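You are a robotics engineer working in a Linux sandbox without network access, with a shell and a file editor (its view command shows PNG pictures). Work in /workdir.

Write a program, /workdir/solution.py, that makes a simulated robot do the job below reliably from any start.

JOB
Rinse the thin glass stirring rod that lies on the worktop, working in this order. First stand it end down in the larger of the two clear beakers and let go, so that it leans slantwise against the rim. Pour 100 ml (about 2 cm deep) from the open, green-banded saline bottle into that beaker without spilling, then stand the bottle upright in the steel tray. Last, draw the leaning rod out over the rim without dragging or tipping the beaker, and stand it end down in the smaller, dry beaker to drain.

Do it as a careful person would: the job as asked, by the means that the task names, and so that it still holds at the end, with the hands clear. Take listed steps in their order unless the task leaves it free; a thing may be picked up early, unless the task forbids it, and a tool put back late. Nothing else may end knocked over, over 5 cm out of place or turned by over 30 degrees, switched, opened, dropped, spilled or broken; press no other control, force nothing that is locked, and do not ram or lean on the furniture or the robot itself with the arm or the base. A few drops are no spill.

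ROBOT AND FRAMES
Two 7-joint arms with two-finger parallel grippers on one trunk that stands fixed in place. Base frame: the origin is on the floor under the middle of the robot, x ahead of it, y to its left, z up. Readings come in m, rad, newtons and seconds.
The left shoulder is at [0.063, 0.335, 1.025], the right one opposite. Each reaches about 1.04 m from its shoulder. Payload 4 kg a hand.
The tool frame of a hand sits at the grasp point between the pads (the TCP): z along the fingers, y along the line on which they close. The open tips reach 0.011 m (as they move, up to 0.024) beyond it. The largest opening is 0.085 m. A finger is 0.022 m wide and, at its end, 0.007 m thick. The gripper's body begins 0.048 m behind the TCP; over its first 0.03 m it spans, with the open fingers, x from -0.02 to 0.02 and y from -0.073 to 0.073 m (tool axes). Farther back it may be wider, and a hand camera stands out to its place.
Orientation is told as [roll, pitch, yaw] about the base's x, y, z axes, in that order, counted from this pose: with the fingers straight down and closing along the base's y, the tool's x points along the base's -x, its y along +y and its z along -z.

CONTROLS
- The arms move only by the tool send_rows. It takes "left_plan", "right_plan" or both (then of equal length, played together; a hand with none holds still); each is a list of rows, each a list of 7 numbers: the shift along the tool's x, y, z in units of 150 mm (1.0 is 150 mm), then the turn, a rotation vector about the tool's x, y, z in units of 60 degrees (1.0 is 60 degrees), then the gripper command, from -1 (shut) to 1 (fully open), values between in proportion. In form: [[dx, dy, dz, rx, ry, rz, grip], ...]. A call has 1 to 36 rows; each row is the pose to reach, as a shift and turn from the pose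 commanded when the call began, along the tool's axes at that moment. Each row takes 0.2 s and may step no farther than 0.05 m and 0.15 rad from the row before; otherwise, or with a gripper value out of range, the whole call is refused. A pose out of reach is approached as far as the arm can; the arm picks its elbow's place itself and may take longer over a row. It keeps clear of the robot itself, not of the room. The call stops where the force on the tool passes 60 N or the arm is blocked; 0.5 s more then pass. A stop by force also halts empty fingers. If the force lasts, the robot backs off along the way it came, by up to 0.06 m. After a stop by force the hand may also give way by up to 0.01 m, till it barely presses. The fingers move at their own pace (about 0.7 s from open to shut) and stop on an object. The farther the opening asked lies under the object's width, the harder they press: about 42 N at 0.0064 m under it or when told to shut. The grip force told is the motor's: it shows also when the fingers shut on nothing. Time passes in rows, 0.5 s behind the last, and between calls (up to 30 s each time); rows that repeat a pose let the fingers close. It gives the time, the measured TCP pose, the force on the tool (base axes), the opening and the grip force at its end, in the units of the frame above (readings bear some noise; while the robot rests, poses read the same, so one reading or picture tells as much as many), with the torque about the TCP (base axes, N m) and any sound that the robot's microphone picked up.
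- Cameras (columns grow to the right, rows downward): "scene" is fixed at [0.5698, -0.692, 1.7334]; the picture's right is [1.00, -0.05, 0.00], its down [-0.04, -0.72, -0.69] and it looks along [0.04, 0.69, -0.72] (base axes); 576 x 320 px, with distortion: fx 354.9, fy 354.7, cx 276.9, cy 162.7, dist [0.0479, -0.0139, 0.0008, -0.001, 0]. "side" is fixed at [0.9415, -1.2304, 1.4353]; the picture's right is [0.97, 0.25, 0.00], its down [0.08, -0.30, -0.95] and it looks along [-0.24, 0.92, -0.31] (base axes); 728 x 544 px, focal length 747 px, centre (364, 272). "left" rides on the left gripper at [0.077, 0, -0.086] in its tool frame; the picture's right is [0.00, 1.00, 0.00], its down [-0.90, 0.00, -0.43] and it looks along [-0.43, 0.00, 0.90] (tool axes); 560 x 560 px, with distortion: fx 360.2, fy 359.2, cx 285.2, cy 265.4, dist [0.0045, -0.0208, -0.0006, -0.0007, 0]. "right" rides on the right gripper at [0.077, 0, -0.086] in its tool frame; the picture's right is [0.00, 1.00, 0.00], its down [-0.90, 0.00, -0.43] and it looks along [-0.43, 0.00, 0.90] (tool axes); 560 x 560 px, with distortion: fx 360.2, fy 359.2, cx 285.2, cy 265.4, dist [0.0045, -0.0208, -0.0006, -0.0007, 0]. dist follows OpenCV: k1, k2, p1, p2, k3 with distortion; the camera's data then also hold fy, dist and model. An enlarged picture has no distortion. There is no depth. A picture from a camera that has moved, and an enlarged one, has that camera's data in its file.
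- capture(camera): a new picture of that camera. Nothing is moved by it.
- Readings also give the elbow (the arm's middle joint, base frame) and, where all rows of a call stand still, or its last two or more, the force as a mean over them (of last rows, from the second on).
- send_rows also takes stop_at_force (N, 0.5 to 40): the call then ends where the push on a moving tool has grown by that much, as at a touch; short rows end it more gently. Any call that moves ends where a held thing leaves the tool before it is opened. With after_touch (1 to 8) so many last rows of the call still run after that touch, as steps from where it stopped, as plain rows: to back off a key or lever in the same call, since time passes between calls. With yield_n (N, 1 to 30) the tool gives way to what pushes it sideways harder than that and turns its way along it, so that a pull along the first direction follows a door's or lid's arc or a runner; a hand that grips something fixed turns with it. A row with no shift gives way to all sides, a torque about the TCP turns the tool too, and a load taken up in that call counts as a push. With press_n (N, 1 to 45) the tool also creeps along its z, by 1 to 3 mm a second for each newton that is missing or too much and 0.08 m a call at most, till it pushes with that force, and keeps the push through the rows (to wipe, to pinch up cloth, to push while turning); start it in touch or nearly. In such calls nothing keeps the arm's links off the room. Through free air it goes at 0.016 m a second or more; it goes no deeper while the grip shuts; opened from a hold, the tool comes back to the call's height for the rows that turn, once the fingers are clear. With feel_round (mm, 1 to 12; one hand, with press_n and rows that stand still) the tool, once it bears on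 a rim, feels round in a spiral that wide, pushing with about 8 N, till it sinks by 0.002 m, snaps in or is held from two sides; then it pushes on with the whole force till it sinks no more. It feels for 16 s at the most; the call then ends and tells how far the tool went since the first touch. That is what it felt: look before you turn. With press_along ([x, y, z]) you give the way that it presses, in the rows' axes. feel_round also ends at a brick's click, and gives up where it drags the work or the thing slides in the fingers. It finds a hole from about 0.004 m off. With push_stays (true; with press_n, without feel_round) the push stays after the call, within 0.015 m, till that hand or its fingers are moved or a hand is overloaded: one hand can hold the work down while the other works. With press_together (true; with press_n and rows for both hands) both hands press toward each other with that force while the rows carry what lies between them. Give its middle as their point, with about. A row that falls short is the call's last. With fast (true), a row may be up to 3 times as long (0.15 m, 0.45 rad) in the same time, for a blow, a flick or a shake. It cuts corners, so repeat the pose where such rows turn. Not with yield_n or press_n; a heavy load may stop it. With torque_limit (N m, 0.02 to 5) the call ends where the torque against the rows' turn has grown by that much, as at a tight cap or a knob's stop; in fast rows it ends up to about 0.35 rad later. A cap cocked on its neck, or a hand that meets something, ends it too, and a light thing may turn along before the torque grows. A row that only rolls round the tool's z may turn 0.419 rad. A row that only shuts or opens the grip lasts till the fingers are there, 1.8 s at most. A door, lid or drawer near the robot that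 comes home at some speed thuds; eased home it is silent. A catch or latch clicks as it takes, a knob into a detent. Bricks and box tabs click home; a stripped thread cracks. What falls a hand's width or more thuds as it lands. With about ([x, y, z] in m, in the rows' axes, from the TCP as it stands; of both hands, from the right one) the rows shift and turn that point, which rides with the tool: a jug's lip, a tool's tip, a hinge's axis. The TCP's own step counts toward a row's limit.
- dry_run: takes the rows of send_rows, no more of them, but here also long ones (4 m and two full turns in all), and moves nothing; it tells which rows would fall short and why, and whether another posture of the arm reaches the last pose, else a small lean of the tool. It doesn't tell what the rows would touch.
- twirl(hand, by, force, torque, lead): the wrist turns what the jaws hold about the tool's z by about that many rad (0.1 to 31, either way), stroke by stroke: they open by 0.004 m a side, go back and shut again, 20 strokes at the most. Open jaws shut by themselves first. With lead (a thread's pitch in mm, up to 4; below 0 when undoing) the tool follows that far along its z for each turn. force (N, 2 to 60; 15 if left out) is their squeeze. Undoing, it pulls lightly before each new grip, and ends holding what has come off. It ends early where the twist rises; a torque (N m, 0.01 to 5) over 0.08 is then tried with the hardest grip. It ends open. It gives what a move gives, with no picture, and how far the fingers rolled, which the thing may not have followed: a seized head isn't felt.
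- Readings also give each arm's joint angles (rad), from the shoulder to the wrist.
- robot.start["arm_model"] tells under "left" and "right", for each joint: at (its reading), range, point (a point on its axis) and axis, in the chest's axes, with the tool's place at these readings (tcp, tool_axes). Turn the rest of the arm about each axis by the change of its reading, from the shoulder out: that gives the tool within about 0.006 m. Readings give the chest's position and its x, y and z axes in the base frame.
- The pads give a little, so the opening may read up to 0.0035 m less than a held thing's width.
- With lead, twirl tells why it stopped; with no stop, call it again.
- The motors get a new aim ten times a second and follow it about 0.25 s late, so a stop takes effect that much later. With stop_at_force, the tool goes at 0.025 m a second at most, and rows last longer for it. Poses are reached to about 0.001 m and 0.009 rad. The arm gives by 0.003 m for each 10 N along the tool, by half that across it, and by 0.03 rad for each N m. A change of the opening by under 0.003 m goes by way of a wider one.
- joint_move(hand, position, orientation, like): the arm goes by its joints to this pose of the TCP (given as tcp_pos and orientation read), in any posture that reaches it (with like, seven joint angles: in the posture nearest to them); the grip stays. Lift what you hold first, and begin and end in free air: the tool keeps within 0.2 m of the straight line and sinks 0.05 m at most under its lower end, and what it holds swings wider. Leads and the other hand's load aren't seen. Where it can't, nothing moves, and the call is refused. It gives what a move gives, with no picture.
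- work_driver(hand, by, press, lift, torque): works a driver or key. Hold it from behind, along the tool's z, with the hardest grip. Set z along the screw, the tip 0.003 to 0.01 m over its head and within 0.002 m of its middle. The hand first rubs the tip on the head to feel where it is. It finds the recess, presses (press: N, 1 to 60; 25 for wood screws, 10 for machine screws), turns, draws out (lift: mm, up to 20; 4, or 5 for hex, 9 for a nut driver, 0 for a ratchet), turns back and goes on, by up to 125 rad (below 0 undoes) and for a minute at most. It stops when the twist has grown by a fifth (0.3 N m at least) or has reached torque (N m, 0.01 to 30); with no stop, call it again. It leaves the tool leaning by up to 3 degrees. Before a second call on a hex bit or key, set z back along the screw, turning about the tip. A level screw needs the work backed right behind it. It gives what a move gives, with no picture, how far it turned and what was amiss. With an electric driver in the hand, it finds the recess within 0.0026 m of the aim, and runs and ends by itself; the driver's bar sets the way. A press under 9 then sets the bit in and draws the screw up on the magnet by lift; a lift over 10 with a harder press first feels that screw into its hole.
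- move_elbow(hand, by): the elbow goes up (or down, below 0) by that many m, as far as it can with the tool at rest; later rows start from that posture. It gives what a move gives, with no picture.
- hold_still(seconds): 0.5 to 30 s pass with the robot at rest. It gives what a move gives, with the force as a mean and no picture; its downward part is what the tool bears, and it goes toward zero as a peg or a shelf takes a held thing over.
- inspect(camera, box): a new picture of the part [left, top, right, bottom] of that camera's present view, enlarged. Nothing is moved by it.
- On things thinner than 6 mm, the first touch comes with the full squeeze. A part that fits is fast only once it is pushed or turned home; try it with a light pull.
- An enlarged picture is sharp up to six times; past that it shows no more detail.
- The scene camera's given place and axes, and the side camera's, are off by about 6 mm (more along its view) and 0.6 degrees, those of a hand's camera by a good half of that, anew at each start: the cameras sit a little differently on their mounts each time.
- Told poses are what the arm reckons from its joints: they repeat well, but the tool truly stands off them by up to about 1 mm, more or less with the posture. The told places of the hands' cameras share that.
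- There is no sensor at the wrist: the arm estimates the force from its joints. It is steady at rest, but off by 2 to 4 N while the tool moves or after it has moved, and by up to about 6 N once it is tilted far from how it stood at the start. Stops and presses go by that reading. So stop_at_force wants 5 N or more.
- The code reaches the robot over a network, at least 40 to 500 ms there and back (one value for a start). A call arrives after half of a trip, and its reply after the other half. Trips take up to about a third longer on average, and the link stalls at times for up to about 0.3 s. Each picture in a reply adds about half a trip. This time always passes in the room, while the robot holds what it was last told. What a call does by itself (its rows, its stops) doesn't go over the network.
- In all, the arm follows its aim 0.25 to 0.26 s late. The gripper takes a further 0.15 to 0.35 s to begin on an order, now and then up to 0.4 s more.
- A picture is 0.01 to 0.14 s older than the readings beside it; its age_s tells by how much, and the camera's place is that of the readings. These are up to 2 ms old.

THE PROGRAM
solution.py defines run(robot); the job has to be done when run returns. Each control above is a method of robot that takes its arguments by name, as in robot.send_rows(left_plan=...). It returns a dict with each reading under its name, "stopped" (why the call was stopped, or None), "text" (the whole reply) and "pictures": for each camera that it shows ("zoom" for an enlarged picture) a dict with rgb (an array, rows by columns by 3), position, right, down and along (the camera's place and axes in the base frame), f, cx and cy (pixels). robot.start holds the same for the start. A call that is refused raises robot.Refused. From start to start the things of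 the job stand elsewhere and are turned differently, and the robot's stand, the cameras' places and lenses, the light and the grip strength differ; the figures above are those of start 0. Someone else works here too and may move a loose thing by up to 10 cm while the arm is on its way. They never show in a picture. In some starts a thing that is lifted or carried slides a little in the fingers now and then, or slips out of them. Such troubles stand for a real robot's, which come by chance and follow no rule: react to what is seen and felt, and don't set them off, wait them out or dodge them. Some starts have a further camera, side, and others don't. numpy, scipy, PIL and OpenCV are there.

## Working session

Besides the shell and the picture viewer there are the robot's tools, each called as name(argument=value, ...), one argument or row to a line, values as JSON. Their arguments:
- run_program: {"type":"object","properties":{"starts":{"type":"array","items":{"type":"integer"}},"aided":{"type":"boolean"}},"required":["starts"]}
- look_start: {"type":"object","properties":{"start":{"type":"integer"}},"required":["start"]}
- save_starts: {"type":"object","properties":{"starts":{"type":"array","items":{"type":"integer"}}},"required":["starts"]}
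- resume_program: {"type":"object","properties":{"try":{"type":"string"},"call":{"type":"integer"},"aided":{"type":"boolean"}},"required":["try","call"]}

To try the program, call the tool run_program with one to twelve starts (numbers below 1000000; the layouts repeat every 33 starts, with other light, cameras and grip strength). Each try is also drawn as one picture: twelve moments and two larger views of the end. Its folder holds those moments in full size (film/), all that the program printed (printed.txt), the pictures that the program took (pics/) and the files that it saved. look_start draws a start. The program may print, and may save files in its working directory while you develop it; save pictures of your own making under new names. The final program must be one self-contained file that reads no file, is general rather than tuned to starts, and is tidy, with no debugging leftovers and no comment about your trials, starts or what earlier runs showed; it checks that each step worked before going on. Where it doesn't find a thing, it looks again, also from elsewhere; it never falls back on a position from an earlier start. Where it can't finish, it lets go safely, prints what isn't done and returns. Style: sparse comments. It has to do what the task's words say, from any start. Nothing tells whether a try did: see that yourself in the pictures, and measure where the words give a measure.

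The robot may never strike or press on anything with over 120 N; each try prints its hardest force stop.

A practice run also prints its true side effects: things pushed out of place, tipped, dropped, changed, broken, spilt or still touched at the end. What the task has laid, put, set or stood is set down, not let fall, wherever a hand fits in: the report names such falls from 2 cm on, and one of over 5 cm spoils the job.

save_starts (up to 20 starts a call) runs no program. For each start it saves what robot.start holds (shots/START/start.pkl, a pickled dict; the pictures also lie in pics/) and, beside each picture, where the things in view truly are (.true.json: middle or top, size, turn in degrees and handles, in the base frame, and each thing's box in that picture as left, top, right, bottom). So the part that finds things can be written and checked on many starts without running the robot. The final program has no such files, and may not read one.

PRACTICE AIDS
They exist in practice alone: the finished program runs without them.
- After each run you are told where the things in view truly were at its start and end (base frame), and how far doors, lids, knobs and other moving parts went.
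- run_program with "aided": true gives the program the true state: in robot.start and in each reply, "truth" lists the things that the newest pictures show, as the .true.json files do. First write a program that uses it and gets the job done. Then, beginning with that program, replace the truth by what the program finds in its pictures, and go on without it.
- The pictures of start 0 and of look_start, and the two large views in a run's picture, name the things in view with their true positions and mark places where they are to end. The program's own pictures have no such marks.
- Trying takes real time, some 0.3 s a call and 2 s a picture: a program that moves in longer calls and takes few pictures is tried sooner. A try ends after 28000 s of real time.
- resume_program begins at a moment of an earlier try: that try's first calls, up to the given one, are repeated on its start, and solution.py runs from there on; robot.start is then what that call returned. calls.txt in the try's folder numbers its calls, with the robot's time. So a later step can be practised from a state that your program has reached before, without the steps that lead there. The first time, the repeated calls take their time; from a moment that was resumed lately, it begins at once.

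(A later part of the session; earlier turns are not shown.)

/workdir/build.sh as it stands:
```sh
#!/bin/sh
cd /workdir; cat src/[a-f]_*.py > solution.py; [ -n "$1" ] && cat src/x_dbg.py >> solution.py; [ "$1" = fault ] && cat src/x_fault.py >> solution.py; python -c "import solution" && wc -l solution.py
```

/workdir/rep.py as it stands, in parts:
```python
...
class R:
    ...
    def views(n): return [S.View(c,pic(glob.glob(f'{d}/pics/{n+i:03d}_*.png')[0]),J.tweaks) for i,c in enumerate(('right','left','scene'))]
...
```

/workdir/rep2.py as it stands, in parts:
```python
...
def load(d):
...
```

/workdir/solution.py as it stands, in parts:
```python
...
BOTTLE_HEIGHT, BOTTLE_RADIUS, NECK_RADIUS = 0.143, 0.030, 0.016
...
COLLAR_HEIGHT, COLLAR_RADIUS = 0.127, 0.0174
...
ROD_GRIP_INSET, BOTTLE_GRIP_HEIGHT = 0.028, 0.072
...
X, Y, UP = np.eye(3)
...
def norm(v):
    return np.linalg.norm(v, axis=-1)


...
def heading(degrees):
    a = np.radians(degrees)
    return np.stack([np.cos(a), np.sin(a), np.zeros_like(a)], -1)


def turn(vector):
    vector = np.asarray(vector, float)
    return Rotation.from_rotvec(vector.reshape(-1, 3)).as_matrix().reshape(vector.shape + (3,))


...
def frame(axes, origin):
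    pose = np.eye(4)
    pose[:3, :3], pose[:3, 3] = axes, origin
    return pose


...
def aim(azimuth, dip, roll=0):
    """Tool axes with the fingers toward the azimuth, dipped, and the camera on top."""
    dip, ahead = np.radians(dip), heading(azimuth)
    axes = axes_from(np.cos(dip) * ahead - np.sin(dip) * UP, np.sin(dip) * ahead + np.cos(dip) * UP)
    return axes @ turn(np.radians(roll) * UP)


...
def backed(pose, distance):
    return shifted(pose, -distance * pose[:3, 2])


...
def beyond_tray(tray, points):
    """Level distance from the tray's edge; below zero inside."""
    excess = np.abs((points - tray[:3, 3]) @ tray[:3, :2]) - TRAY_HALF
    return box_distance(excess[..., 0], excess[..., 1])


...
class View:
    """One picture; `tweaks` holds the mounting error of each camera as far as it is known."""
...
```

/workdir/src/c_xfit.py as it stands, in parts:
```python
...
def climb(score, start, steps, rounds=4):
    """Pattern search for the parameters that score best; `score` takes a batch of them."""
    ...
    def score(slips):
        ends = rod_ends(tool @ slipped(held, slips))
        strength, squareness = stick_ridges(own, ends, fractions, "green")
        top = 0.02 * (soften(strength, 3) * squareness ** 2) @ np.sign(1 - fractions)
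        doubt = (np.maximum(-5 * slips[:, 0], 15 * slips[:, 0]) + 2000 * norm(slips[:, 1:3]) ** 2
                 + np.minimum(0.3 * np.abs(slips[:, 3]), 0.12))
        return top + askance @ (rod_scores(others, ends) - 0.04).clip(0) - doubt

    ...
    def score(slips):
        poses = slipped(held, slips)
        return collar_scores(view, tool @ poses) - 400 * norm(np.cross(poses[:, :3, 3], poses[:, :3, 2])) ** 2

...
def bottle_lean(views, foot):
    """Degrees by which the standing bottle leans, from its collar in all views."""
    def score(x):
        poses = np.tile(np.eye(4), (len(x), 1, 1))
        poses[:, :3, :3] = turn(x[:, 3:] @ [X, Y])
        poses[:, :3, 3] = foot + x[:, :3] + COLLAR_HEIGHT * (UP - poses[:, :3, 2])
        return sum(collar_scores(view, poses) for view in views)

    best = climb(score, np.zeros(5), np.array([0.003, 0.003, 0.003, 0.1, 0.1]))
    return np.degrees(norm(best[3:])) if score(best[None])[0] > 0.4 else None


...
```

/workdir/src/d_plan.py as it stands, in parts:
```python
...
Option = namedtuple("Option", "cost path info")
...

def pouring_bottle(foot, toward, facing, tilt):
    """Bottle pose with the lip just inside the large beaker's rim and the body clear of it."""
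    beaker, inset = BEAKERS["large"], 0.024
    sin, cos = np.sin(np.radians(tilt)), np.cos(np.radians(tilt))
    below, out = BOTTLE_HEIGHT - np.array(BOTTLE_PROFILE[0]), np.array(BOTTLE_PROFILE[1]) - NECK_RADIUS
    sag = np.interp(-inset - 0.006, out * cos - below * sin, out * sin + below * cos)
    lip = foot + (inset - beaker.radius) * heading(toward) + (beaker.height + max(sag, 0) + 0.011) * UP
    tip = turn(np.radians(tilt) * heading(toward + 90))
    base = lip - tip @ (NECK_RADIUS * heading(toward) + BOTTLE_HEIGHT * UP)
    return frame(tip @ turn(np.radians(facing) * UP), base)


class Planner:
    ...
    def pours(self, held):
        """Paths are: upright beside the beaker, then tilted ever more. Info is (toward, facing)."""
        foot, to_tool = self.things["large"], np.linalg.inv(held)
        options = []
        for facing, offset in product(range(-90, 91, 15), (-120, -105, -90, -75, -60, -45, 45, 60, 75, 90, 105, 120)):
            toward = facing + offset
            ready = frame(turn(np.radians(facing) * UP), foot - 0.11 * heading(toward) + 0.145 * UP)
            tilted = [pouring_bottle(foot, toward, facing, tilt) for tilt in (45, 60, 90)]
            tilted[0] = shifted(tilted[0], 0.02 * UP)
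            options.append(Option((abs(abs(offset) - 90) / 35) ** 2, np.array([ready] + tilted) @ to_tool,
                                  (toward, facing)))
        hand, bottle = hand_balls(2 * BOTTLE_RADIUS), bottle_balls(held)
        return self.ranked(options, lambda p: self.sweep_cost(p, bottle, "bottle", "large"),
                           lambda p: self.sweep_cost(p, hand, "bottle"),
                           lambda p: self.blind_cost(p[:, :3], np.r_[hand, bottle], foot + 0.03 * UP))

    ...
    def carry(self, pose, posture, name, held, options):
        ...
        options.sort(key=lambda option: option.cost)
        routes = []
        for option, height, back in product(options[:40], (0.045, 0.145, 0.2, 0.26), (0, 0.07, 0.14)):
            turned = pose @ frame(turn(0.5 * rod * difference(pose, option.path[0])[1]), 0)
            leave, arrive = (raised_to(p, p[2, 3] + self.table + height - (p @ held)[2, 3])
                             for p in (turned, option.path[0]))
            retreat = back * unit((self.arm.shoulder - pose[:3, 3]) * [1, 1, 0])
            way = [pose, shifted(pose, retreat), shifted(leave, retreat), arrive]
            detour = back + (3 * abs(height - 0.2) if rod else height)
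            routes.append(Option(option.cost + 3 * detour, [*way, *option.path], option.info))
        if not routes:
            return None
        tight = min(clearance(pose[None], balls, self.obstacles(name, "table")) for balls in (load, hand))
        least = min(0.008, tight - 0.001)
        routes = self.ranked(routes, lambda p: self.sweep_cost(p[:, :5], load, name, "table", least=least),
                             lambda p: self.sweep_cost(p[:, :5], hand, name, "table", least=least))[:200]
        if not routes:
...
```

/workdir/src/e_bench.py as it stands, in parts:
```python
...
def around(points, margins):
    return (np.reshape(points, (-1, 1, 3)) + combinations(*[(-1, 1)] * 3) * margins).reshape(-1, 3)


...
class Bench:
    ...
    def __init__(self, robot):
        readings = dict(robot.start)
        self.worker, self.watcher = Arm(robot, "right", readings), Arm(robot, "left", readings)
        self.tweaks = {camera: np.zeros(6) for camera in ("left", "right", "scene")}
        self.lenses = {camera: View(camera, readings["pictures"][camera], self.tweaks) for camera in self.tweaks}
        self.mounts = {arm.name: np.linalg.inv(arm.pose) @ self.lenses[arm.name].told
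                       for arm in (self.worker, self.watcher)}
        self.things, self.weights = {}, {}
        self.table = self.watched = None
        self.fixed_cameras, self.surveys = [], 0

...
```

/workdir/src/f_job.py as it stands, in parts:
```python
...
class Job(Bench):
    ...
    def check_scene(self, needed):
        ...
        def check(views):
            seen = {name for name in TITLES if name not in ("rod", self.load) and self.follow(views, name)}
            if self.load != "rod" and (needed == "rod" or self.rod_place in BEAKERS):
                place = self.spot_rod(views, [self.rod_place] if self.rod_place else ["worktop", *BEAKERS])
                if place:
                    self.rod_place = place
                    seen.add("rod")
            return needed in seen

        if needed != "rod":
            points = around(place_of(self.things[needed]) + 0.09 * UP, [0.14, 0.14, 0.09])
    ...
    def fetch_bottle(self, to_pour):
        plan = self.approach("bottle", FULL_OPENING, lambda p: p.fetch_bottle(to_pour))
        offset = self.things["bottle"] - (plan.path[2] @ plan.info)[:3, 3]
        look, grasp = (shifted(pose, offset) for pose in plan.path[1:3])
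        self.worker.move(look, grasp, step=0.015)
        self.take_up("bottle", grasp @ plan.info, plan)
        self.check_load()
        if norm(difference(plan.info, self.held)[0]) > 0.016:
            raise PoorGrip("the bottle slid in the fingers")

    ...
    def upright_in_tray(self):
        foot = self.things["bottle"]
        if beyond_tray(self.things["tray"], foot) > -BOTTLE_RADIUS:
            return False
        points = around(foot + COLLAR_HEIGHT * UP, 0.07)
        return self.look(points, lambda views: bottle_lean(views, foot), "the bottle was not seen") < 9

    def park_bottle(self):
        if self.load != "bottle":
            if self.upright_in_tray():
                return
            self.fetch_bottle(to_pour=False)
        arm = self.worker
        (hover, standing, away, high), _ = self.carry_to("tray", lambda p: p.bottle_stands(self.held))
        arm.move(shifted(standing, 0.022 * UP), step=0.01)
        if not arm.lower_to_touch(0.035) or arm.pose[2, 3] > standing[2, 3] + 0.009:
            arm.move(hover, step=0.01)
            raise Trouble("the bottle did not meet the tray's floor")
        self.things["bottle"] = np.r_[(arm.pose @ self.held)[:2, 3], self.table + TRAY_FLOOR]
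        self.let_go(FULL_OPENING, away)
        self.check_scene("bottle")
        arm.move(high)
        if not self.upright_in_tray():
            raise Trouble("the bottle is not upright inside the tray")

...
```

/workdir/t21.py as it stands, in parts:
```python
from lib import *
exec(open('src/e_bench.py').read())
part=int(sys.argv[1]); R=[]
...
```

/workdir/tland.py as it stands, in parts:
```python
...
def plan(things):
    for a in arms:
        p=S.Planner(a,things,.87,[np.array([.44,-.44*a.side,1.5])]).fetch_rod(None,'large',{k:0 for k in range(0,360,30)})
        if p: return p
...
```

run_program(
  starts=[425,401,415,397,404,427,408],
  aided=true,
)

```text
start 425: the program ran to its end; ended at 453 s after 263 calls; force stops 0; side effects: none; picture: runs/026_start425/film.png
truly, at the start (base frame, m): glass stirring rod middle [0.65, -0.23, 0.873], turned 180.0 degrees; waste beaker middle [0.746, -0.085, 0.927], turned 174.0 degrees; saline bottle middle [0.641, -0.026, 0.941], turned 124.0 degrees; spare steel tray top [0.81, -0.25, 0.873], turned -88.0 degrees; lab beaker middle [0.803, 0.025, 0.917], turned 17.0 degrees
truly, at the end (base frame, m): glass stirring rod middle [0.818, 0.005, 0.96], turned -9.0 degrees; waste beaker middle [0.77, -0.108, 0.927], turned -174.0 degrees; saline bottle middle [0.804, -0.255, 0.945], turned 95.0 degrees; spare steel tray top [0.81, -0.252, 0.873], turned -88.0 degrees; lab beaker middle [0.803, 0.025, 0.917], turned 17.0 degrees; water dispenser pump middle [0.787, 0.21, 1.075], slid to -0.0 (shut 0.0, open 0.024); water dispenser bottle middle [0.8, 0.21, 0.958], turned 180.0 degrees; bottle cap middle [0.92, 0.03, 0.878], turned 180.0 degrees; measuring cylinder middle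 [1.02, 0.1, 0.995], turned 180.0 degrees; funnel middle [1.0, -0.1, 0.932], turned 180.0 degrees; spare steel tray middle [0.81, -0.252, 0.879], turned -88.0 degrees
truly, parts that move: water dispenser pump slides from 0 (shut) to 24 (open) mm: -0 at the start, -0 to -0 on the way, -0 at the end; right checking bench door turns from 0 (shut) to 108 (open) degrees: 0 at the start, 0 to 0 on the way, 0 at the end
HARNESS lean
Could not pour the saline: the bottle is not in the hand
Could not pour the saline: the bottle is not in the hand
Could not pour the saline: the large beaker was not seen
In the beaker: 42 ml
In the beaker: 93 ml
In the beaker: 97 ml
Could not stand the bottle in the tray: the bottle is not upright inside the tray
Could not stand the bottle in the tray: the bottle slid in the fingers
Done

start 401: the program ran to its end; ended at 392 s after 192 calls; force stops 0; side effects: none; picture: runs/026_start401/film.png
truly, at the start (base frame, m): glass stirring rod middle [0.65, -0.18, 0.873], turned 180.0 degrees; waste beaker middle [0.603, 0.018, 0.927], turned -1.0 degrees; saline bottle middle [0.617, 0.313, 0.941], turned 36.0 degrees; spare steel tray top [0.753, -0.296, 0.873], turned -86.0 degrees; lab beaker middle [0.836, 0.106, 0.917], turned -16.0 degrees
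truly, at the end (base frame, m): glass stirring rod middle [0.851, 0.085, 0.96], turned 19.0 degrees; waste beaker middle [0.603, 0.018, 0.927], turned -1.0 degrees; saline bottle middle [0.746, -0.313, 0.945], turned 15.0 degrees; spare steel tray top [0.752, -0.296, 0.873], turned -86.0 degrees; lab beaker middle [0.836, 0.106, 0.917], turned -16.0 degrees; water dispenser pump middle [0.787, 0.26, 1.075], slid to -0.0 (shut 0.0, open 0.024); water dispenser bottle middle [0.8, 0.26, 0.958], turned 180.0 degrees; bottle cap middle [0.92, 0.08, 0.878], turned 180.0 degrees; measuring cylinder middle [1.02, 0.15, 0.995], turned 180.0 degrees; funnel middle [1.0, -0.05, 0.932], turned 180.0 degrees; rubber stamp middle [1.02, -0.22, 0.909], turned 180.0 degrees
truly, parts that move: water dispenser pump slides from 0 (shut) to 24 (open) mm: -0 at the start, -0 to -0 on the way, -0 at the end; right checking bench door turns from 0 (shut) to 108 (open) degrees: 0 at the start, 0 to 0 on the way, 0 at the end; dial turns from 0 (shut) to 355 (open) degrees: 0 at the start, 0 to 0 on the way, 0 at the end
HARNESS lean
In the beaker: 50 ml
In the beaker: 90 ml
In the beaker: 96 ml
Could not stand the bottle in the tray: the bottle is not upright inside the tray
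Could not stand the bottle in the tray: the bottle slid in the fingers
Done

start 415: the program ran to its end; ended at 294 s after 157 calls; force stops 0; side effects: none; picture: runs/026_start415/film.png
truly, at the start (base frame, m): glass stirring rod middle [0.65, -0.13, 0.873], turned 180.0 degrees; waste beaker middle [0.748, 0.044, 0.927], turned 164.0 degrees; saline bottle middle [0.558, 0.357, 0.941], turned -164.0 degrees; spare steel tray top [0.778, -0.192, 0.873], turned 178.0 degrees; lab beaker middle [0.792, 0.163, 0.917], turned -146.0 degrees
truly, at the end (base frame, m): glass stirring rod middle [0.804, 0.141, 0.959], turned 8.0 degrees; waste beaker middle [0.748, 0.044, 0.927], turned 164.0 degrees; saline bottle middle [0.81, -0.166, 0.945], turned -177.0 degrees; spare steel tray top [0.778, -0.192, 0.873], turned 178.0 degrees; lab beaker middle [0.792, 0.163, 0.917], turned -146.0 degrees; water dispenser pump middle [0.787, 0.31, 1.075], slid to -0.0 (shut 0.0, open 0.024); water dispenser bottle middle [0.8, 0.31, 0.958], turned 180.0 degrees; bottle cap middle [0.92, 0.13, 0.878], turned 180.0 degrees; measuring cylinder middle [1.02, 0.2, 0.995], turned 180.0 degrees; funnel middle [1.0, 0.0, 0.932], turned 180.0 degrees; spare steel tray middle [0.778, -0.192, 0.879], turned 178.0 degrees
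truly, parts that move: water dispenser pump slides from 0 (shut) to 24 (open) mm: -0 at the start, -0 to -0 on the way, -0 at the end; right checking bench door turns from 0 (shut) to 108 (open) degrees: 0 at the start, 0 to 0 on the way, 0 at the end
HARNESS leanback
In the beaker: 66 ml
In the beaker: 91 ml
In the beaker: 101 ml
Done

start 397: the program ran to its end; ended at 340 s after 162 calls; force stops 0; side effects: none; picture: runs/026_start397/film.png
truly, at the start (base frame, m): glass stirring rod middle [0.65, -0.13, 0.873], turned 180.0 degrees; waste beaker middle [0.663, 0.051, 0.927], turned 155.0 degrees; saline bottle middle [0.73, 0.182, 0.941], turned 17.0 degrees; spare steel tray top [0.85, -0.172, 0.873], turned -90.0 degrees; lab beaker middle [0.822, 0.17, 0.917], turned 180.0 degrees
truly, at the end (base frame, m): glass stirring rod middle [0.846, 0.152, 0.96], turned -1.0 degrees; waste beaker middle [0.663, 0.051, 0.927], turned 155.0 degrees; saline bottle middle [0.854, -0.171, 0.945], turned 12.0 degrees; spare steel tray top [0.85, -0.172, 0.873], turned -90.0 degrees; lab beaker middle [0.829, 0.167, 0.917], turned -176.0 degrees; water dispenser pump middle [0.787, 0.31, 1.075], slid to -0.0 (shut 0.0, open 0.024); water dispenser bottle middle [0.8, 0.31, 0.958], turned 180.0 degrees; measuring cylinder middle [1.02, 0.2, 0.995], turned 180.0 degrees; bottle cap middle [0.92, 0.13, 0.878], turned 180.0 degrees; funnel middle [1.0, 0.0, 0.932], turned 180.0 degrees; spare steel tray middle [0.85, -0.172, 0.879], turned -90.0 degrees; rubber stamp middle [1.02, -0.17, 0.909], turned 180.0 degrees
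truly, parts that move: water dispenser pump slides from 0 (shut) to 24 (open) mm: -0 at the start, -0 to -0 on the way, -0 at the end; right checking bench door turns from 0 (shut) to 108 (open) degrees: 0 at the start, 0 to 0 on the way, 0 at the end
HARNESS dip38
Could not pour the saline: harness
In the beaker: 40 ml
In the beaker: 87 ml
In the beaker: 98 ml
Done

start 404: the program ran to its end; ended at 335 s after 188 calls; force stops 0; side effects: none; picture: runs/026_start404/film.png
truly, at the start (base frame, m): glass stirring rod middle [0.65, -0.13, 0.873], turned 180.0 degrees; waste beaker middle [0.651, 0.059, 0.927], turned -3.0 degrees; saline bottle middle [0.623, 0.16, 0.941], turned -130.0 degrees; spare steel tray top [0.85, -0.172, 0.873], turned -90.0 degrees; lab beaker middle [0.819, 0.083, 0.917], turned 102.0 degrees
truly, at the end (base frame, m): glass stirring rod middle [0.825, 0.058, 0.958], turned -22.0 degrees; waste beaker middle [0.651, 0.059, 0.927], turned -3.0 degrees; saline bottle middle [0.846, -0.151, 0.945], turned -69.0 degrees; spare steel tray top [0.85, -0.172, 0.873], turned -90.0 degrees; lab beaker middle [0.819, 0.083, 0.917], turned 102.0 degrees; water dispenser pump middle [0.787, 0.31, 1.075], slid to -0.0 (shut 0.0, open 0.024); water dispenser bottle middle [0.8, 0.31, 0.958], turned 180.0 degrees; bottle cap middle [0.92, 0.13, 0.878], turned 180.0 degrees; measuring cylinder middle [1.02, 0.2, 0.995], turned 180.0 degrees; funnel middle [1.0, 0.0, 0.932], turned 180.0 degrees; spare steel tray middle [0.85, -0.172, 0.879], turned -90.0 degrees; rubber stamp middle [1.02, -0.17, 0.909], turned 180.0 degrees
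truly, parts that move: water dispenser pump slides from 0 (shut) to 24 (open) mm: -0 at the start, -0 to -0 on the way, -0 at the end; right checking bench door turns from 0 (shut) to 108 (open) degrees: 0 at the start, 0 to 0 on the way, 0 at the end
HARNESS dip48
Could not pour the saline: harness
In the beaker: 29 ml
In the beaker: 79 ml
In the beaker: 102 ml
Could not stand the bottle in the tray: there is no clear way for the bottle
Done

start 427: the program ran to its end; ended at 260 s after 150 calls; force stops 0; side effects: none; picture: runs/026_start427/film.png
truly, at the start (base frame, m): glass stirring rod middle [0.65, -0.23, 0.873], turned 180.0 degrees; waste beaker middle [0.772, -0.08, 0.927], turned 180.0 degrees; saline bottle middle [0.642, 0.13, 0.941], turned -96.0 degrees; spare steel tray top [0.85, -0.272, 0.873], turned -90.0 degrees; lab beaker middle [0.819, 0.032, 0.917], turned -75.0 degrees
truly, at the end (base frame, m): glass stirring rod middle [0.825, 0.055, 0.959], turned 64.0 degrees; waste beaker middle [0.772, -0.08, 0.927], turned 180.0 degrees; saline bottle middle [0.848, -0.275, 0.945], turned -56.0 degrees; spare steel tray top [0.85, -0.272, 0.873], turned -90.0 degrees; lab beaker middle [0.819, 0.032, 0.917], turned -75.0 degrees; water dispenser pump middle [0.787, 0.21, 1.075], slid to -0.0 (shut 0.0, open 0.024); water dispenser bottle middle [0.8, 0.21, 0.958], turned 180.0 degrees; measuring cylinder middle [1.02, 0.1, 0.995], turned 180.0 degrees; bottle cap middle [0.92, 0.03, 0.878], turned 180.0 degrees; funnel middle [1.0, -0.1, 0.932], turned 180.0 degrees
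truly, parts that move: water dispenser pump slides from 0 (shut) to 24 (open) mm: -0 at the start, -0 to -0 on the way, -0 at the end; right checking bench door turns from 0 (shut) to 108 (open) degrees: 0 at the start, 0 to 0 on the way, 0 at the end; dial turns from 0 (shut) to 355 (open) degrees: 0 at the start, 0 to 0 on the way, 0 at the end
HARNESS dip38
Could not pour the saline: harness
In the beaker: 53 ml
In the beaker: 97 ml
Done

start 408: the program ran to its end; ended at 298 s after 162 calls; force stops 0; side effects: none; picture: runs/026_start408/film.png
truly, at the start (base frame, m): glass stirring rod middle [0.65, -0.18, 0.873], turned 180.0 degrees; waste beaker middle [0.686, 0.112, 0.927], turned -56.0 degrees; saline bottle middle [0.572, 0.078, 0.941], turned -66.0 degrees; spare steel tray top [0.804, -0.156, 0.873], turned -176.0 degrees; lab beaker middle [0.841, 0.133, 0.917], turned 167.0 degrees
truly, at the end (base frame, m): glass stirring rod middle [0.851, 0.112, 0.96], turned 39.0 degrees; waste beaker middle [0.686, 0.112, 0.927], turned -55.0 degrees; saline bottle middle [0.811, -0.152, 0.945], turned -36.0 degrees; spare steel tray top [0.804, -0.156, 0.873], turned -176.0 degrees; lab beaker middle [0.841, 0.133, 0.917], turned 167.0 degrees; water dispenser pump middle [0.787, 0.26, 1.075], slid to -0.0 (shut 0.0, open 0.024); water dispenser bottle middle [0.8, 0.26, 0.958], turned 180.0 degrees; measuring cylinder middle [1.02, 0.15, 0.995], turned 180.0 degrees; bottle cap middle [0.92, 0.08, 0.878], turned 180.0 degrees; funnel middle [1.0, -0.05, 0.932], turned 180.0 degrees; spare steel tray middle [0.804, -0.156, 0.879], turned -176.0 degrees; rubber stamp middle [1.02, -0.22, 0.909], turned 180.0 degrees
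truly, parts that move: water dispenser pump slides from 0 (shut) to 24 (open) mm: -0 at the start, -0 to -0 on the way, -0 at the end; right checking bench door turns from 0 (shut) to 108 (open) degrees: 0 at the start, 0 to 0 on the way, 0 at the end
HARNESS across
Could not pour the saline: harness
In the beaker: 53 ml
In the beaker: 85 ml
In the beaker: 100 ml
Done
```

```bash
cd /workdir && grep -n "pour" runs/026_start425/trace.txt | head -1; awk '/ pour/{f=1} f' runs/026_start425/trace.txt | grep -v " sight .* 0.002 " | grep -v "sight \(small\|tray\)" | cut -c1-210 | head -150
```

```text
123:50 t122 joint_move right pour.approach [0.5709, -0.013, 1.1797] w 0.0348 F [0.9, 0.2, 0.7]  
50 t122 joint_move right pour.approach [0.5709, -0.013, 1.1797] w 0.0348 F [0.9, 0.2, 0.7]  
51 t124 send_rows right pour.approach [0.5719, -0.0129, 1.1798] w 0.0851 F [-1.2, 0.4, -1.5]  
52 pic 28 right 360 pour.approach
53 pic 29 left 950 pour.approach
54 pic 30 scene 655 pour.approach
      sight large 0.13 [0.82 0.59 0.44] (array([ 0.746, -0.085,  0.87 ]), 0.0) 0.1s
      sight bottle 0.13 [0.98 0.99 0.96] (array([ 0.642, -0.025,  0.87 ]), 0.0) 0.1s
      fit_rod [0.632 0.578 0.517] mid [ 0.763 -0.093  0.958] dir [ 0.465 -0.27   0.843] 0.3s
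55 t128 send_rows right pour.approach [0.5717, -0.0135, 0.9648] w 0.0851 F [-0.4, 0.2, -1.9]  
56 pic 31 right 360 pour.approach
57 pic 32 left 950 pour.approach
58 pic 33 scene 655 pour.approach
      sight large 0.13 [0.51 0.6  0.44] (array([ 0.746, -0.084,  0.87 ]), 0.0) 0.1s
      sight bottle 0.13 [0.85 0.99 0.96] (array([ 0.642, -0.025,  0.87 ]), 0.0) 0.1s
      fit_rod [0.293 0.57  0.523] mid [ 0.763 -0.092  0.958] dir [ 0.461 -0.278  0.842] 0.3s
59 t131 send_rows right pour [0.6415, -0.026, 0.9408] w 0.0851 F [-0.6, 0.8, -0.5]  
60 t133 send_rows right pour.take_up [0.6414, -0.0261, 0.9412] w 0.0577 F [0.3, 1.4, 0.9]  
61 t134 send_rows right pour.take_up [0.6413, -0.0252, 0.9712] w 0.0577 F [0.8, -1.1, -5.6]  
   TRUTH saline bottle [ 0.641 -0.025  0.972] yaw 125.0 tilt 0 [0.9, 1.043] in tool [ 0.001 -0.    -0.001]
62 pic 34 right 360 pour.check_load
      fit_held_bottle mid [ 0.002  0.001 -0.001] diff [-0.002 -0.001  0.002 -0.     0.017  0.   ] tilt 1.0 0.3s
63 pic 35 right 360 pour.carry_to
64 pic 36 left 1033 pour.carry_to
65 pic 37 scene 651 pour.carry_to
      sight large 0.13 [0.53 0.59 0.43] (array([ 0.746, -0.084,  0.87 ]), 0.0) 0.1s
      fit_rod [0.383 0.613 0.521] mid [ 0.762 -0.093  0.957] dir [ 0.463 -0.274  0.843] 0.3s
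      carry 3.9 (-45, 15) z [ 0.679  0.494 -0.544] 0.5s
66 t139 send_rows right pour.carry_to [0.6683, -0.0045, 1.0839] w 0.0485 F [-0.9, 0.4, -1.2]  ['thud']
   TRUTH saline bottle [ 0.669 -0.018  0.944] yaw 147.0 tilt 26 [0.865, 1.022] in tool [-0.135  0.013  0.038]
PRINT Could not pour the saline: the bottle is not in the hand
67 t140 hold_still right recover [0.668, -0.0043, 1.0831] w 0.0485 F [-1.6, 1.1, -2.1]  
68 t142 send_rows right recover [0.668, -0.0043, 1.0831] w 0.0851 F [-1.6, 0.2, -1.7]  
69 t144 send_rows right recover [0.6123, -0.018, 1.1809] w 0.0851 F [-1.6, 0.0, -1.3]  
70 t150 joint_move right recover [0.5812, -0.3144, 1.2144] w 0.0851 F [-2.6, 0.9, -1.5]  
71 pic 38 right 360 recover
72 pic 39 left 942 recover
73 pic 40 scene 681 recover
      sight large 0.13 [0.71 0.61 0.47] (array([ 0.746, -0.083,  0.87 ]), 0.0) 0.1s
      sight bottle 0.13 [0.69 0.48 0.43] (array([ 0.659, -0.038,  0.87 ]), 0.0) 0.1s
      record MOVED bottle [ 0.658 -0.038  0.87 ] w 0.12 0.0s
      fit_rod [0.397 0.48  0.521] mid [ 0.764 -0.092  0.96 ] dir [ 0.46  -0.268  0.846] 0.3s
      fetch_bottle right 7.3 z [ 0.937 -0.165 -0.309] 10.0s
74 t169 joint_move right pour.approach [0.5883, -0.0262, 1.1795] w 0.0851 F [0.5, 1.1, 0.5]  
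75 t169 send_rows right pour.approach [0.5883, -0.0258, 1.1795] w 0.0851 F [-0.9, -0.2, 0.0]  
76 pic 41 right 360 pour.approach
77 pic 42 left 963 pour.approach
78 pic 43 scene 652 pour.approach
      sight large 0.13 [0.85 0.59 0.44] (array([ 0.746, -0.085,  0.87 ]), 0.0) 0.1s
      sight bottle 0.13 [0.92 0.47 0.42] (array([ 0.657, -0.039,  0.87 ]), 0.0) 0.1s
      record MOVED bottle [ 0.657 -0.039  0.87 ] w 0.62 0.0s
      fit_rod [0.645 0.462 0.51 ] mid [ 0.762 -0.093  0.957] dir [ 0.472 -0.267  0.84 ] 0.3s
79 t173 send_rows right pour.approach [0.5871, -0.0267, 0.9648] w 0.0851 F [0.5, 1.7, -1.5]  
80 pic 44 right 360 pour.approach
81 pic 45 left 968 pour.approach
82 pic 46 scene 652 pour.approach
      sight large 0.13 [0.45 0.59 0.42] (array([ 0.746, -0.084,  0.87 ]), 0.0) 0.1s
      sight bottle 0.13 [0.42 0.48 0.42] (array([ 0.656, -0.041,  0.87 ]), 0.0) 0.1s
      fit_rod [0.449 0.491 0.498] mid [ 0.762 -0.093  0.957] dir [ 0.473 -0.268  0.839] 0.3s
83 t177 send_rows right pour [0.6572, -0.0393, 0.941] w 0.0851 F [-1.1, 0.9, -0.8]  
   TRUTH saline bottle [ 0.694 -0.027  0.944] yaw 146.0 tilt 26 [0.861, 1.026] in tool [ 0.014 -0.018  0.031]
84 t178 send_rows right pour.take_up [0.6575, -0.0393, 0.9414] w 0.0485 F [-2.0, 0.9, -2.9]  
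   TRUTH glass stirring rod [ 0.773 -0.103  0.96 ] yaw -20.0 tilt 32 [0.873, 1.046] in tool [0.057 0.043 0.113]
   TRUTH waste beaker [ 0.758 -0.097  0.927] yaw 177.0 tilt 0 [0.87, 0.985] in tool [0.021 0.04  0.108]
   TRUTH saline bottle [ 0.703 -0.043  0.944] yaw 154.0 tilt 26 [0.862, 1.026] in tool [ 0.017 -0.004  0.042]
PRINT Could not pour the saline: the bottle is not in the hand
85 t180 hold_still right recover [0.6576, -0.0394, 0.9415] w 0.0485 F [-1.9, 0.6, -2.7]  
86 t182 send_rows right recover [0.6576, -0.0393, 0.9415] w 0.0851 F [-2.4, 0.8, -2.9]  
87 t184 send_rows right recover [0.6009, -0.029, 1.1801] w 0.0851 F [-0.3, -0.8, -1.6]  
88 t190 joint_move right recover [0.4531, -0.1852, 1.221] w 0.0851 F [0.2, 0.7, -2.6]  
89 pic 47 right 360 recover
90 pic 48 left 968 recover
91 pic 49 scene 652 recover
      sight large 0.13 [0.76 0.52 0.45] (array([ 0.757, -0.095,  0.87 ]), 0.0) 0.1s
      record MOVED large [ 0.757 -0.096  0.87 ] w 0.17 0.0s
      sight bottle 0.13 [0.62 0.45 0.41] (array([ 0.702, -0.067,  0.87 ]), 0.0) 0.1s
      record MOVED bottle [ 0.703 -0.068  0.87 ] w 0.09 0.0s
      fit_rod [0.655 0.432 0.504] mid [ 0.775 -0.103  0.957] dir [ 0.484 -0.243  0.841] 0.3s
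      fetch_bottle right 16.5 z [ 0.824 -0.476 -0.309] 9.8s
      fetch_bottle left 17.8 z [ 0.858 -0.495 -0.139] 2.9s
92 t210 joint_move right pour.approach [0.6403, -0.0321, 1.1796] w 0.0851 F [1.7, 1.3, -3.4]  
93 t211 send_rows right pour.approach [0.6417, -0.0325, 1.1795] w 0.0851 F [1.4, 0.8, -2.1]  
94 pic 50 right 360 pour.approach
95 pic 51 left 1007 pour.approach
96 pic 52 scene 648 pour.approach
      sight large 0.13 [0.82 0.53 0.44] (array([ 0.758, -0.097,  0.87 ]), 0.0) 0.1s
      record MOVED large [ 0.758 -0.097  0.87 ] w 0.34 0.0s
      sight bottle 0.13 [0.63 0.44 0.41] (array([ 0.704, -0.069,  0.87 ]), 0.0) 0.1s
      record MOVED bottle [ 0.704 -0.069  0.87 ] w 0.14 0.0s
      fit_rod [0.475 0.438 0.515] mid [ 0.776 -0.104  0.957] dir [ 0.476 -0.254  0.842] 0.3s
97 t214 send_rows right pour.approach [0.6398, -0.0326, 0.9654] w 0.0851 F [1.3, 1.1, -0.4]  
98 pic 53 right 360 pour.approach
99 pic 54 left 1007 pour.approach
100 pic 55 scene 648 pour.approach
      sight large 0.13 [0.47 0.54 0.4 ] (array([ 0.758, -0.096,  0.87 ]), 0.0) 0.1s
      sight bottle 0.13 [0.33 0.44 0.41] (array([ 0.704, -0.07 ,  0.87 ]), 0.0) 0.1s
      fit_rod [0.271 0.422 0.512] mid [ 0.775 -0.103  0.957] dir [ 0.481 -0.252  0.84 ] 0.3s
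101 t219 send_rows right pour [0.7049, -0.0686, 0.9413] w 0.0851 F [1.2, -0.3, -0.3]  
   TRUTH glass stirring rod [ 0.781 -0.111  0.96 ] yaw -13.0 tilt 32 [0.873, 1.046] in tool [ 0.045 -0.002  0.077]
   TRUTH waste beaker [ 0.764 -0.107  0.927] yaw -175.0 tilt 0 [0.87, 0.985] in tool [0.008 0.003 0.071]
   TRUTH saline bottle [ 0.711 -0.061  0.944] yaw 96.0 tilt 11 [0.866, 1.023] in tool [ 0.003 -0.01   0.001]
102 t221 send_rows right pour.take_up [0.7047, -0.0687, 0.9411] w 0.0592 F [1.5, 2.3, -1.1]  
   TRUTH glass stirring rod [ 0.786 -0.111  0.96 ] yaw -11.0 tilt 32 [0.873, 1.046] in tool [ 0.047 -0.004  0.081]
   TRUTH waste beaker [ 0.769 -0.108  0.928] yaw -174.0 tilt 0 [0.87, 0.985] in tool [0.011 0.002 0.076]
   TRUTH saline bottle [ 0.708 -0.071  0.942] yaw 86.0 tilt 0 [0.87, 1.013] in tool [0.002 0.    0.004]
   TRUTH spare steel tray [ 0.81  -0.252  0.879] yaw -88.0 tilt 0 [0.87, 0.888] in tool [-0.002  0.105  0.194]
103 t222 send_rows right pour.take_up [0.7052, -0.0686, 0.9714] w 0.0592 F [1.4, 1.1, -2.6]  
   TRUTH saline bottle [ 0.708 -0.071  0.972] yaw 85.0 tilt 0 [0.9, 1.044] in tool [0.002 0.001 0.003]
104 pic 56 right 360 pour.check_load
      fit_held_bottle mid [0.003 0.001 0.001] diff [ 0.    -0.     0.003  0.     0.031 -0.   ] tilt 1.8 0.3s
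105 pic 57 right 360 pour.carry_to
106 pic 58 left 1049 pour.carry_to
107 pic 59 scene 648 pour.carry_to
      sight large 0.13 [0.3  0.37 0.4 ] (array([ 0.769, -0.108,  0.87 ]), 0.0) 0.1s
      fit_rod [0.02  0.347 0.008] mid [ 0.777 -0.105  0.959] dir [ 0.533 -0.051  0.845] 0.3s
108 t228 joint_move left pour.carry_to [0.4681, 0.1583, 1.2355] w 0.0851 F [1.5, 1.1, 1.4]  
109 pic 60 right 360 pour.carry_to
110 pic 61 left 743 pour.carry_to
111 pic 62 scene 648 pour.carry_to
      sight large 0.13 [0.32 0.29 0.41] (array([ 0.769, -0.108,  0.87 ]), 0.0) 0.1s
      record MOVED large [ 0.757 -0.106  0.87 ] w 0.00 0.0s
      fit_rod [ 0.309  0.286 -0.044] mid [ 0.778 -0.108  0.961] dir [ 0.532 -0.124  0.838] 0.3s
112 t234 joint_move left pour.carry_to [0.4628, 0.4096, 1.3925] w 0.0851 F [0.9, 0.3, 2.0]  
      carry 8.8 (-45, 15) z [ 0.686  0.486 -0.542] 0.6s
113 t237 send_rows right pour.carry_to [0.6768, -0.0287, 1.0829] w 0.0592 F [-2.3, -0.8, -5.0]  
   TRUTH saline bottle [ 0.68  -0.028  1.083] yaw 131.0 tilt 2 [1.01, 1.156] in tool [0.001 0.    0.003]
114 pic 63 right 360 pour.carry_to.check_load
      fit_held_bottle mid [0.003 0.001 0.001] diff [ 0.    -0.     0.    -0.    -0.004  0.   ] tilt 0.1 0.2s
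115 pic 64 right 360 pour.carry_to
116 pic 65 left 1055 pour.carry_to
117 pic 66 scene 655 pour.carry_to
      sight large 0.13 [0.29 0.21 0.43] (array([ 0.769, -0.108,  0.87 ]), 0.0) 0.1s
      fit_rod [-0.017  0.558  0.425] mid [ 0.785 -0.103  0.959] dir [ 0.504 -0.13   0.854] 0.3s
118 t243 joint_move left pour.carry_to [0.4677, 0.1566, 1.2354] w 0.0851 F [0.6, 1.8, 2.0]  
119 pic 67 right 360 pour.carry_to
120 pic 68 left 746 pour.carry_to
121 pic 69 scene 655 pour.carry_to
      sight large 0.13 [0.29 0.13 0.38] (array([ 0.769, -0.108,  0.87 ]), 0.0) 0.1s
      fit_rod [ 0.434  0.131 -0.039] mid [ 0.78  -0.107  0.961] dir [ 0.514 -0.143  0.846] 0.3s
122 t247 joint_move left pour.carry_to [0.5886, 0.2857, 1.2337] w 0.0851 F [0.5, 0.9, 1.8]  
123 pic 70 right 360 pour.carry_to
124 pic 71 left 790 pour.carry_to
125 pic 72 scene 655 pour.carry_to
      sight large 0.13 [0.29 0.27 0.45] (array([ 0.769, -0.108,  0.87 ]), 0.0) 0.1s
      fit_rod [-0.032  0.551 -0.004] mid [ 0.779 -0.099  0.962] dir [ 0.503 -0.126  0.855] 0.3s
126 t251 joint_move left pour.carry_to [0.4622, 0.4095, 1.393] w 0.0851 F [0.6, 0.7, 0.6]  
PRINT Could not pour the saline: the large beaker was not seen
127 t252 hold_still right recover [0.677, -0.0284, 1.0829] w 0.0592 F [-2.5, 1.6, -4.4]  
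128 t255 send_rows right recover [0.72, -0.199, 1.083] w 0.0592 F [-0.1, 1.5, -2.9]  
   TRUTH saline bottle [ 0.724 -0.198  1.083] yaw 131.0 tilt 2 [1.01, 1.156] in tool [0.001 0.    0.004]
129 pic 73 right 360 pour.carry_to
```

View /workdir/runs/026_start425/film.png

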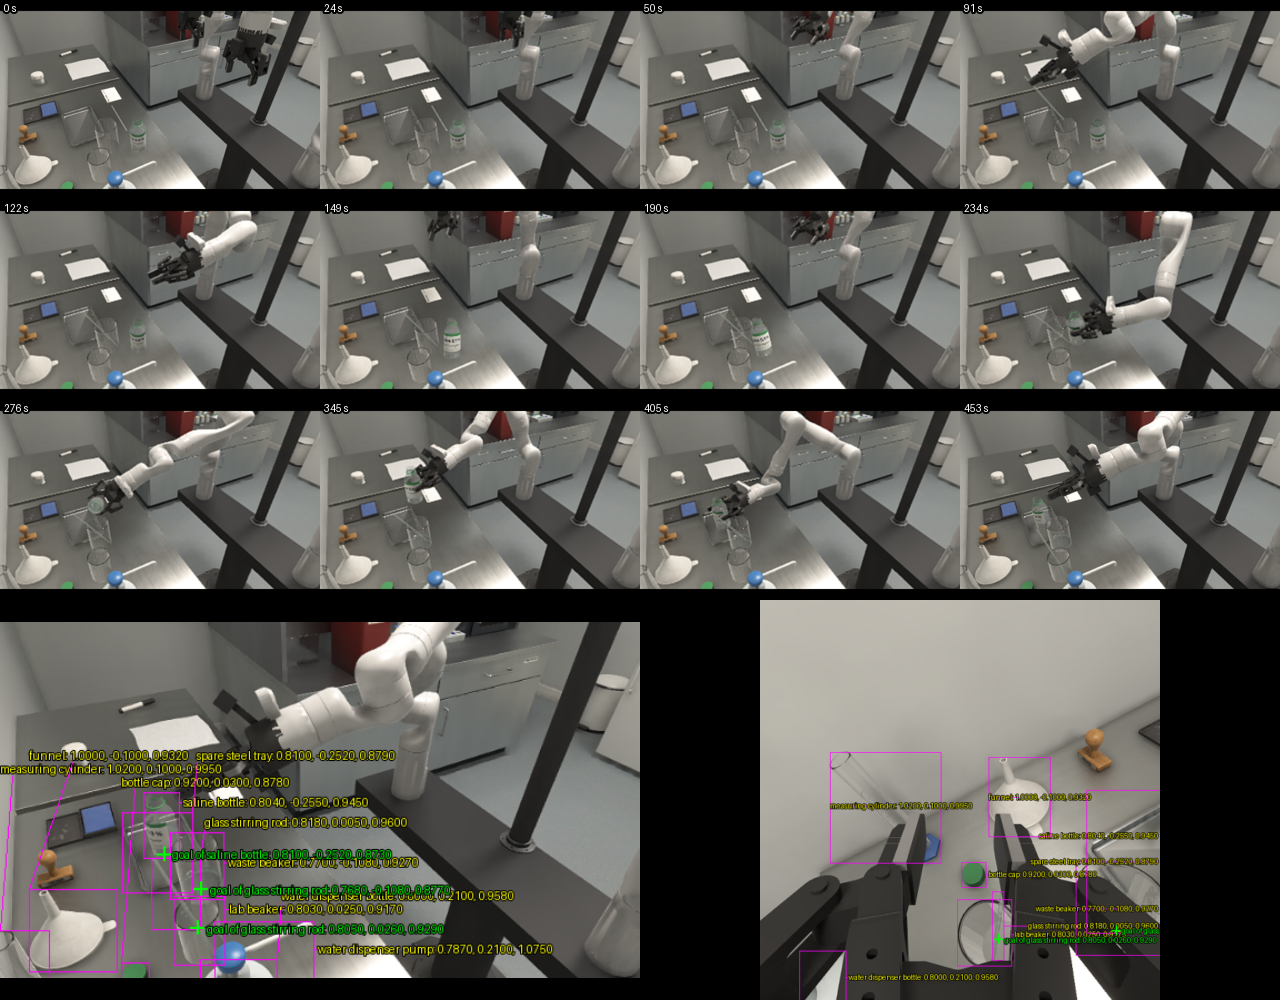

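```bash
cd /workdir && python - <<'E'
def sub(p,*pairs):
    s=open(p).read()
    for a,b in pairs:
        assert s.count(a)==1,(p,a,s.count(a)); s=s.replace(a,b)
    open(p,'w').write(s)
sub('src/c_xfit.py',
('''    """Degrees by which the standing bottle leans, from its collar in all views."""''','''    """The turn by which the standing bottle leans, from its collar in all views; zero if it is upright."""'''),
('''    best = climb(score, np.zeros(5), np.array([0.003, 0.003, 0.003, 0.1, 0.1]))
    return np.degrees(norm(best[3:])) if score(best[None])[0] > 0.4 else None
''','''    lean = climb(score, np.zeros(5), np.array([0.003, 0.003, 0.003, 0.12, 0.12]))[3:] @ [X, Y]
    return lean * (norm(lean) > np.radians(10))
'''))
sub('src/d_plan.py',
('''def pouring_bottle(''','''def bottle_waist(things):
    """Frame where the bottle is gripped; the bottle's place is the point below its collar."""
    axes = turn(things["lean"])
    return frame(axes, things["bottle"] + COLLAR_HEIGHT * UP - (COLLAR_HEIGHT - BOTTLE_GRIP_HEIGHT) * axes[:, 2])


def pouring_bottle('''),
('''        foot = self.things["bottle"]
        options = []
        for azimuth, dip in product(range(-100, 101, 10), (8, 18, 28, 38)):
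            grasp = frame(aim(azimuth, dip), foot + BOTTLE_GRIP_HEIGHT * UP)
            look = backed(grasp, 0.075)
            held = np.linalg.inv(grasp) @ frame(turn(np.radians(azimuth) * UP), foot)
''','''        waist = bottle_waist(self.things)
        options = []
        for azimuth, dip in product(range(-100, 101, 10), (8, 18, 28, 38)):
            grasp = waist @ frame(aim(azimuth, dip), 0)
            look = backed(grasp, 0.075)
            held = np.linalg.inv(frame(aim(0, dip), BOTTLE_GRIP_HEIGHT * UP))
'''),
('''        for facing, offset in product(range(-90, 91, 15), (-120, -105, -90, -75, -60, -45, 45, 60, 75, 90, 105, 120)):
            toward = facing + offset
            ready = frame(turn(np.radians(facing) * UP), foot - 0.11 * heading(toward) + 0.145 * UP)
''','''        for facing, side, offset, height in product(range(-90, 91, 15), (-1, 1), range(45, 121, 15), (0.045, 0.145)):
            toward = facing + side * offset
            ready = frame(turn(np.radians(facing) * UP), foot - 0.11 * heading(toward) + height * UP)
'''),
('''Option((abs(abs(offset) - 90) / 35) ** 2, np''','''Option(((offset - 90) / 35) ** 2 + (height > 0.1), np'''),
('''            detour = back + (3 * abs(height - 0.2) if rod else height)''','''            detour = back + 3 * (abs(height - 0.2) if rod else height - 0.045)'''))
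sub('src/e_bench.py',('''        self.things, self.weights = {}, {}''','''        self.things, self.weights = {"lean": np.zeros(3)}, {}'''))
sub('src/f_job.py',
('''                    seen.add("rod")
''','''                    seen.add("rod")
            if needed == "bottle" and needed in seen:
                self.things["lean"] = bottle_lean(views, self.things["bottle"])
'''),
('''        foot = self.things["bottle"]
        if beyond_tray(self.things["tray"], foot) > -BOTTLE_RADIUS:
            return False
        points = around(foot + COLLAR_HEIGHT * UP, 0.07)
        return self.look(points, lambda views: bottle_lean(views, foot), "the bottle was not seen") < 9
''','''        inside = beyond_tray(self.things["tray"], self.things["bottle"]) < -BOTTLE_RADIUS
        return inside and not self.things["lean"].any()
'''),
('''        offset = self.things["bottle"] - (plan.path[2] @ plan.info)[:3, 3]''','''        offset = (bottle_waist(self.things) - plan.path[2])[:3, 3]'''))
E
./build.sh; awk 'length>120' solution.py; cat > tlean.py <<'E'
import glob,pickle,numpy as np,sys,os,time,re
src=open('solution.py').read().replace('return lean * (norm(lean) > np.radians(10))','return lean')
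S=type(sys)('S'); exec(src,S.__dict__)
res=[]
for f in sorted(glob.glob('runs/01[4-9]*/log.pkl')+glob.glob('runs/02*/log.pkl')):
    L=pickle.load(open(f,'rb')); row=[]
    for i,e in enumerate(L[:-4]):
        if (e[0] in ('park_bottle','pour.approach','park_bottle.approach') or e[0]=='recover' and '026_' in f) and e[2]['f']<400 and L[i+1][2]['f']>400 and L[i+1][0]==e[0]:
            k=3 if L[i+2][1]=='scene' else 2
            vs=[S.View(L[j][1],L[j][2],L[j][6]) for j in range(i,i+k)]; foot=L[i+k][5]['bottle']
            tr=[t.get('tilt') for j in range(i,i+k) for t in L[j][3] or [] if t['name']=='saline bottle']
            a=[np.degrees(S.norm(S.bottle_lean(v,foot))) for v in (vs,vs[1:],vs[:2])]
            res.append(a+[tr[0] if tr else 0])
            if max(a)>5 or tr and tr[0]: print(f.split('/')[1],i,e[0],k,np.round(a,1),tr[:1])
res=np.array(res,float); u=res[res[:,3]<2]; print(len(u),np.percentile(u[:,:3],[50,90,99,100],axis=0))
E
time python tlean.py
```

```text
1522 solution.py
014_start102 70 park_bottle 3 [5.4 1.7 7.1] [0]
014_start104 31 pour.approach 3 [1.7 0.  7.9] [0]
015_start122 34 pour.approach 3 [0.9 1.2 5.2] [0]
015_start128 25 pour.approach 3 [5.2 1.2 4.6] [0]
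015_start128 64 park_bottle 3 [1.7 1.7 7.3] [0]
016_start112 28 pour.approach 3 [0.9 0.9 6.9] [0]
016_start134 31 pour.approach 3 [3.4 1.2 6.2] [0]
017_start221 31 pour.approach 3 [5.5 1.2 0. ] [0]
017_start221 76 park_bottle 3 [0.9 0.9 5. ] [0]
017_start224 28 pour.approach 3 [ 1.2  0.  24.4] [0]
020_start20012 28 pour.approach 3 [6.1 0.9 2.7] [0]
020_start20012 31 pour.approach 3 [5.2 1.2 1.7] [0]
020_start20012 38 pour.approach 3 [6.9 0.9 3.8] [0]
026_start401 28 pour.approach 3 [1.9 0.9 6.1] [0]
026_start401 69 park_bottle 3 [22.8 22.6 21.8] [22]
026_start401 72 park_bottle 3 [21.8 22.6 21.8] [22]
026_start401 75 recover 3 [22.6 22.6 22.6] [22]
026_start401 78 park_bottle 3 [22.6 22.6 22.8] [22]
026_start401 81 park_bottle.approach 3 [22.6 22.6 20. ] [22]
026_start401 84 park_bottle.approach 3 [23.6 22.6 22.6] [22]
026_start408 31 pour.approach 3 [5.  1.2 0.9] [0]
026_start425 38 recover 3 [25.4 21.2 26.1] [26]
026_start425 41 pour.approach 3 [26.1 26.1 26.1] [26]
026_start425 44 pour.approach 3 [21.5 26.1 22.2] [26]
026_start425 47 recover 3 [25.8 14.7 25.8] [26]
026_start425 50 pour.approach 3 [25.8 25.8 24.9] [26]
026_start425 53 pour.approach 3 [25.8 25.8 20.6] [26]
026_start425 110 park_bottle 3 [25.9 27.5 18.8] [26]
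026_start425 113 park_bottle 3 [26.7 26.7  2.4] [26]
026_start425 116 recover 3 [25.8 26.7 18.2] [26]
026_start425 119 park_bottle 3 [26.7 26.7 18.1] [26]
026_start425 122 park_bottle.approach 3 [26.7 26.7 26.6] [26]
026_start425 125 park_bottle.approach 3 [26.7 26.7 14.2] [26]
241 [[ 0.85943669  0.85943669  0.85943669]
 [ 2.57831008  1.21542703  3.09874306]
 [ 5.47606991  2.43085405  7.2406568 ]
 [ 6.87549354  2.71777745 24.44489366]]
real	2m16.572s
user	2m12.476s
sys	0m3.311s
```

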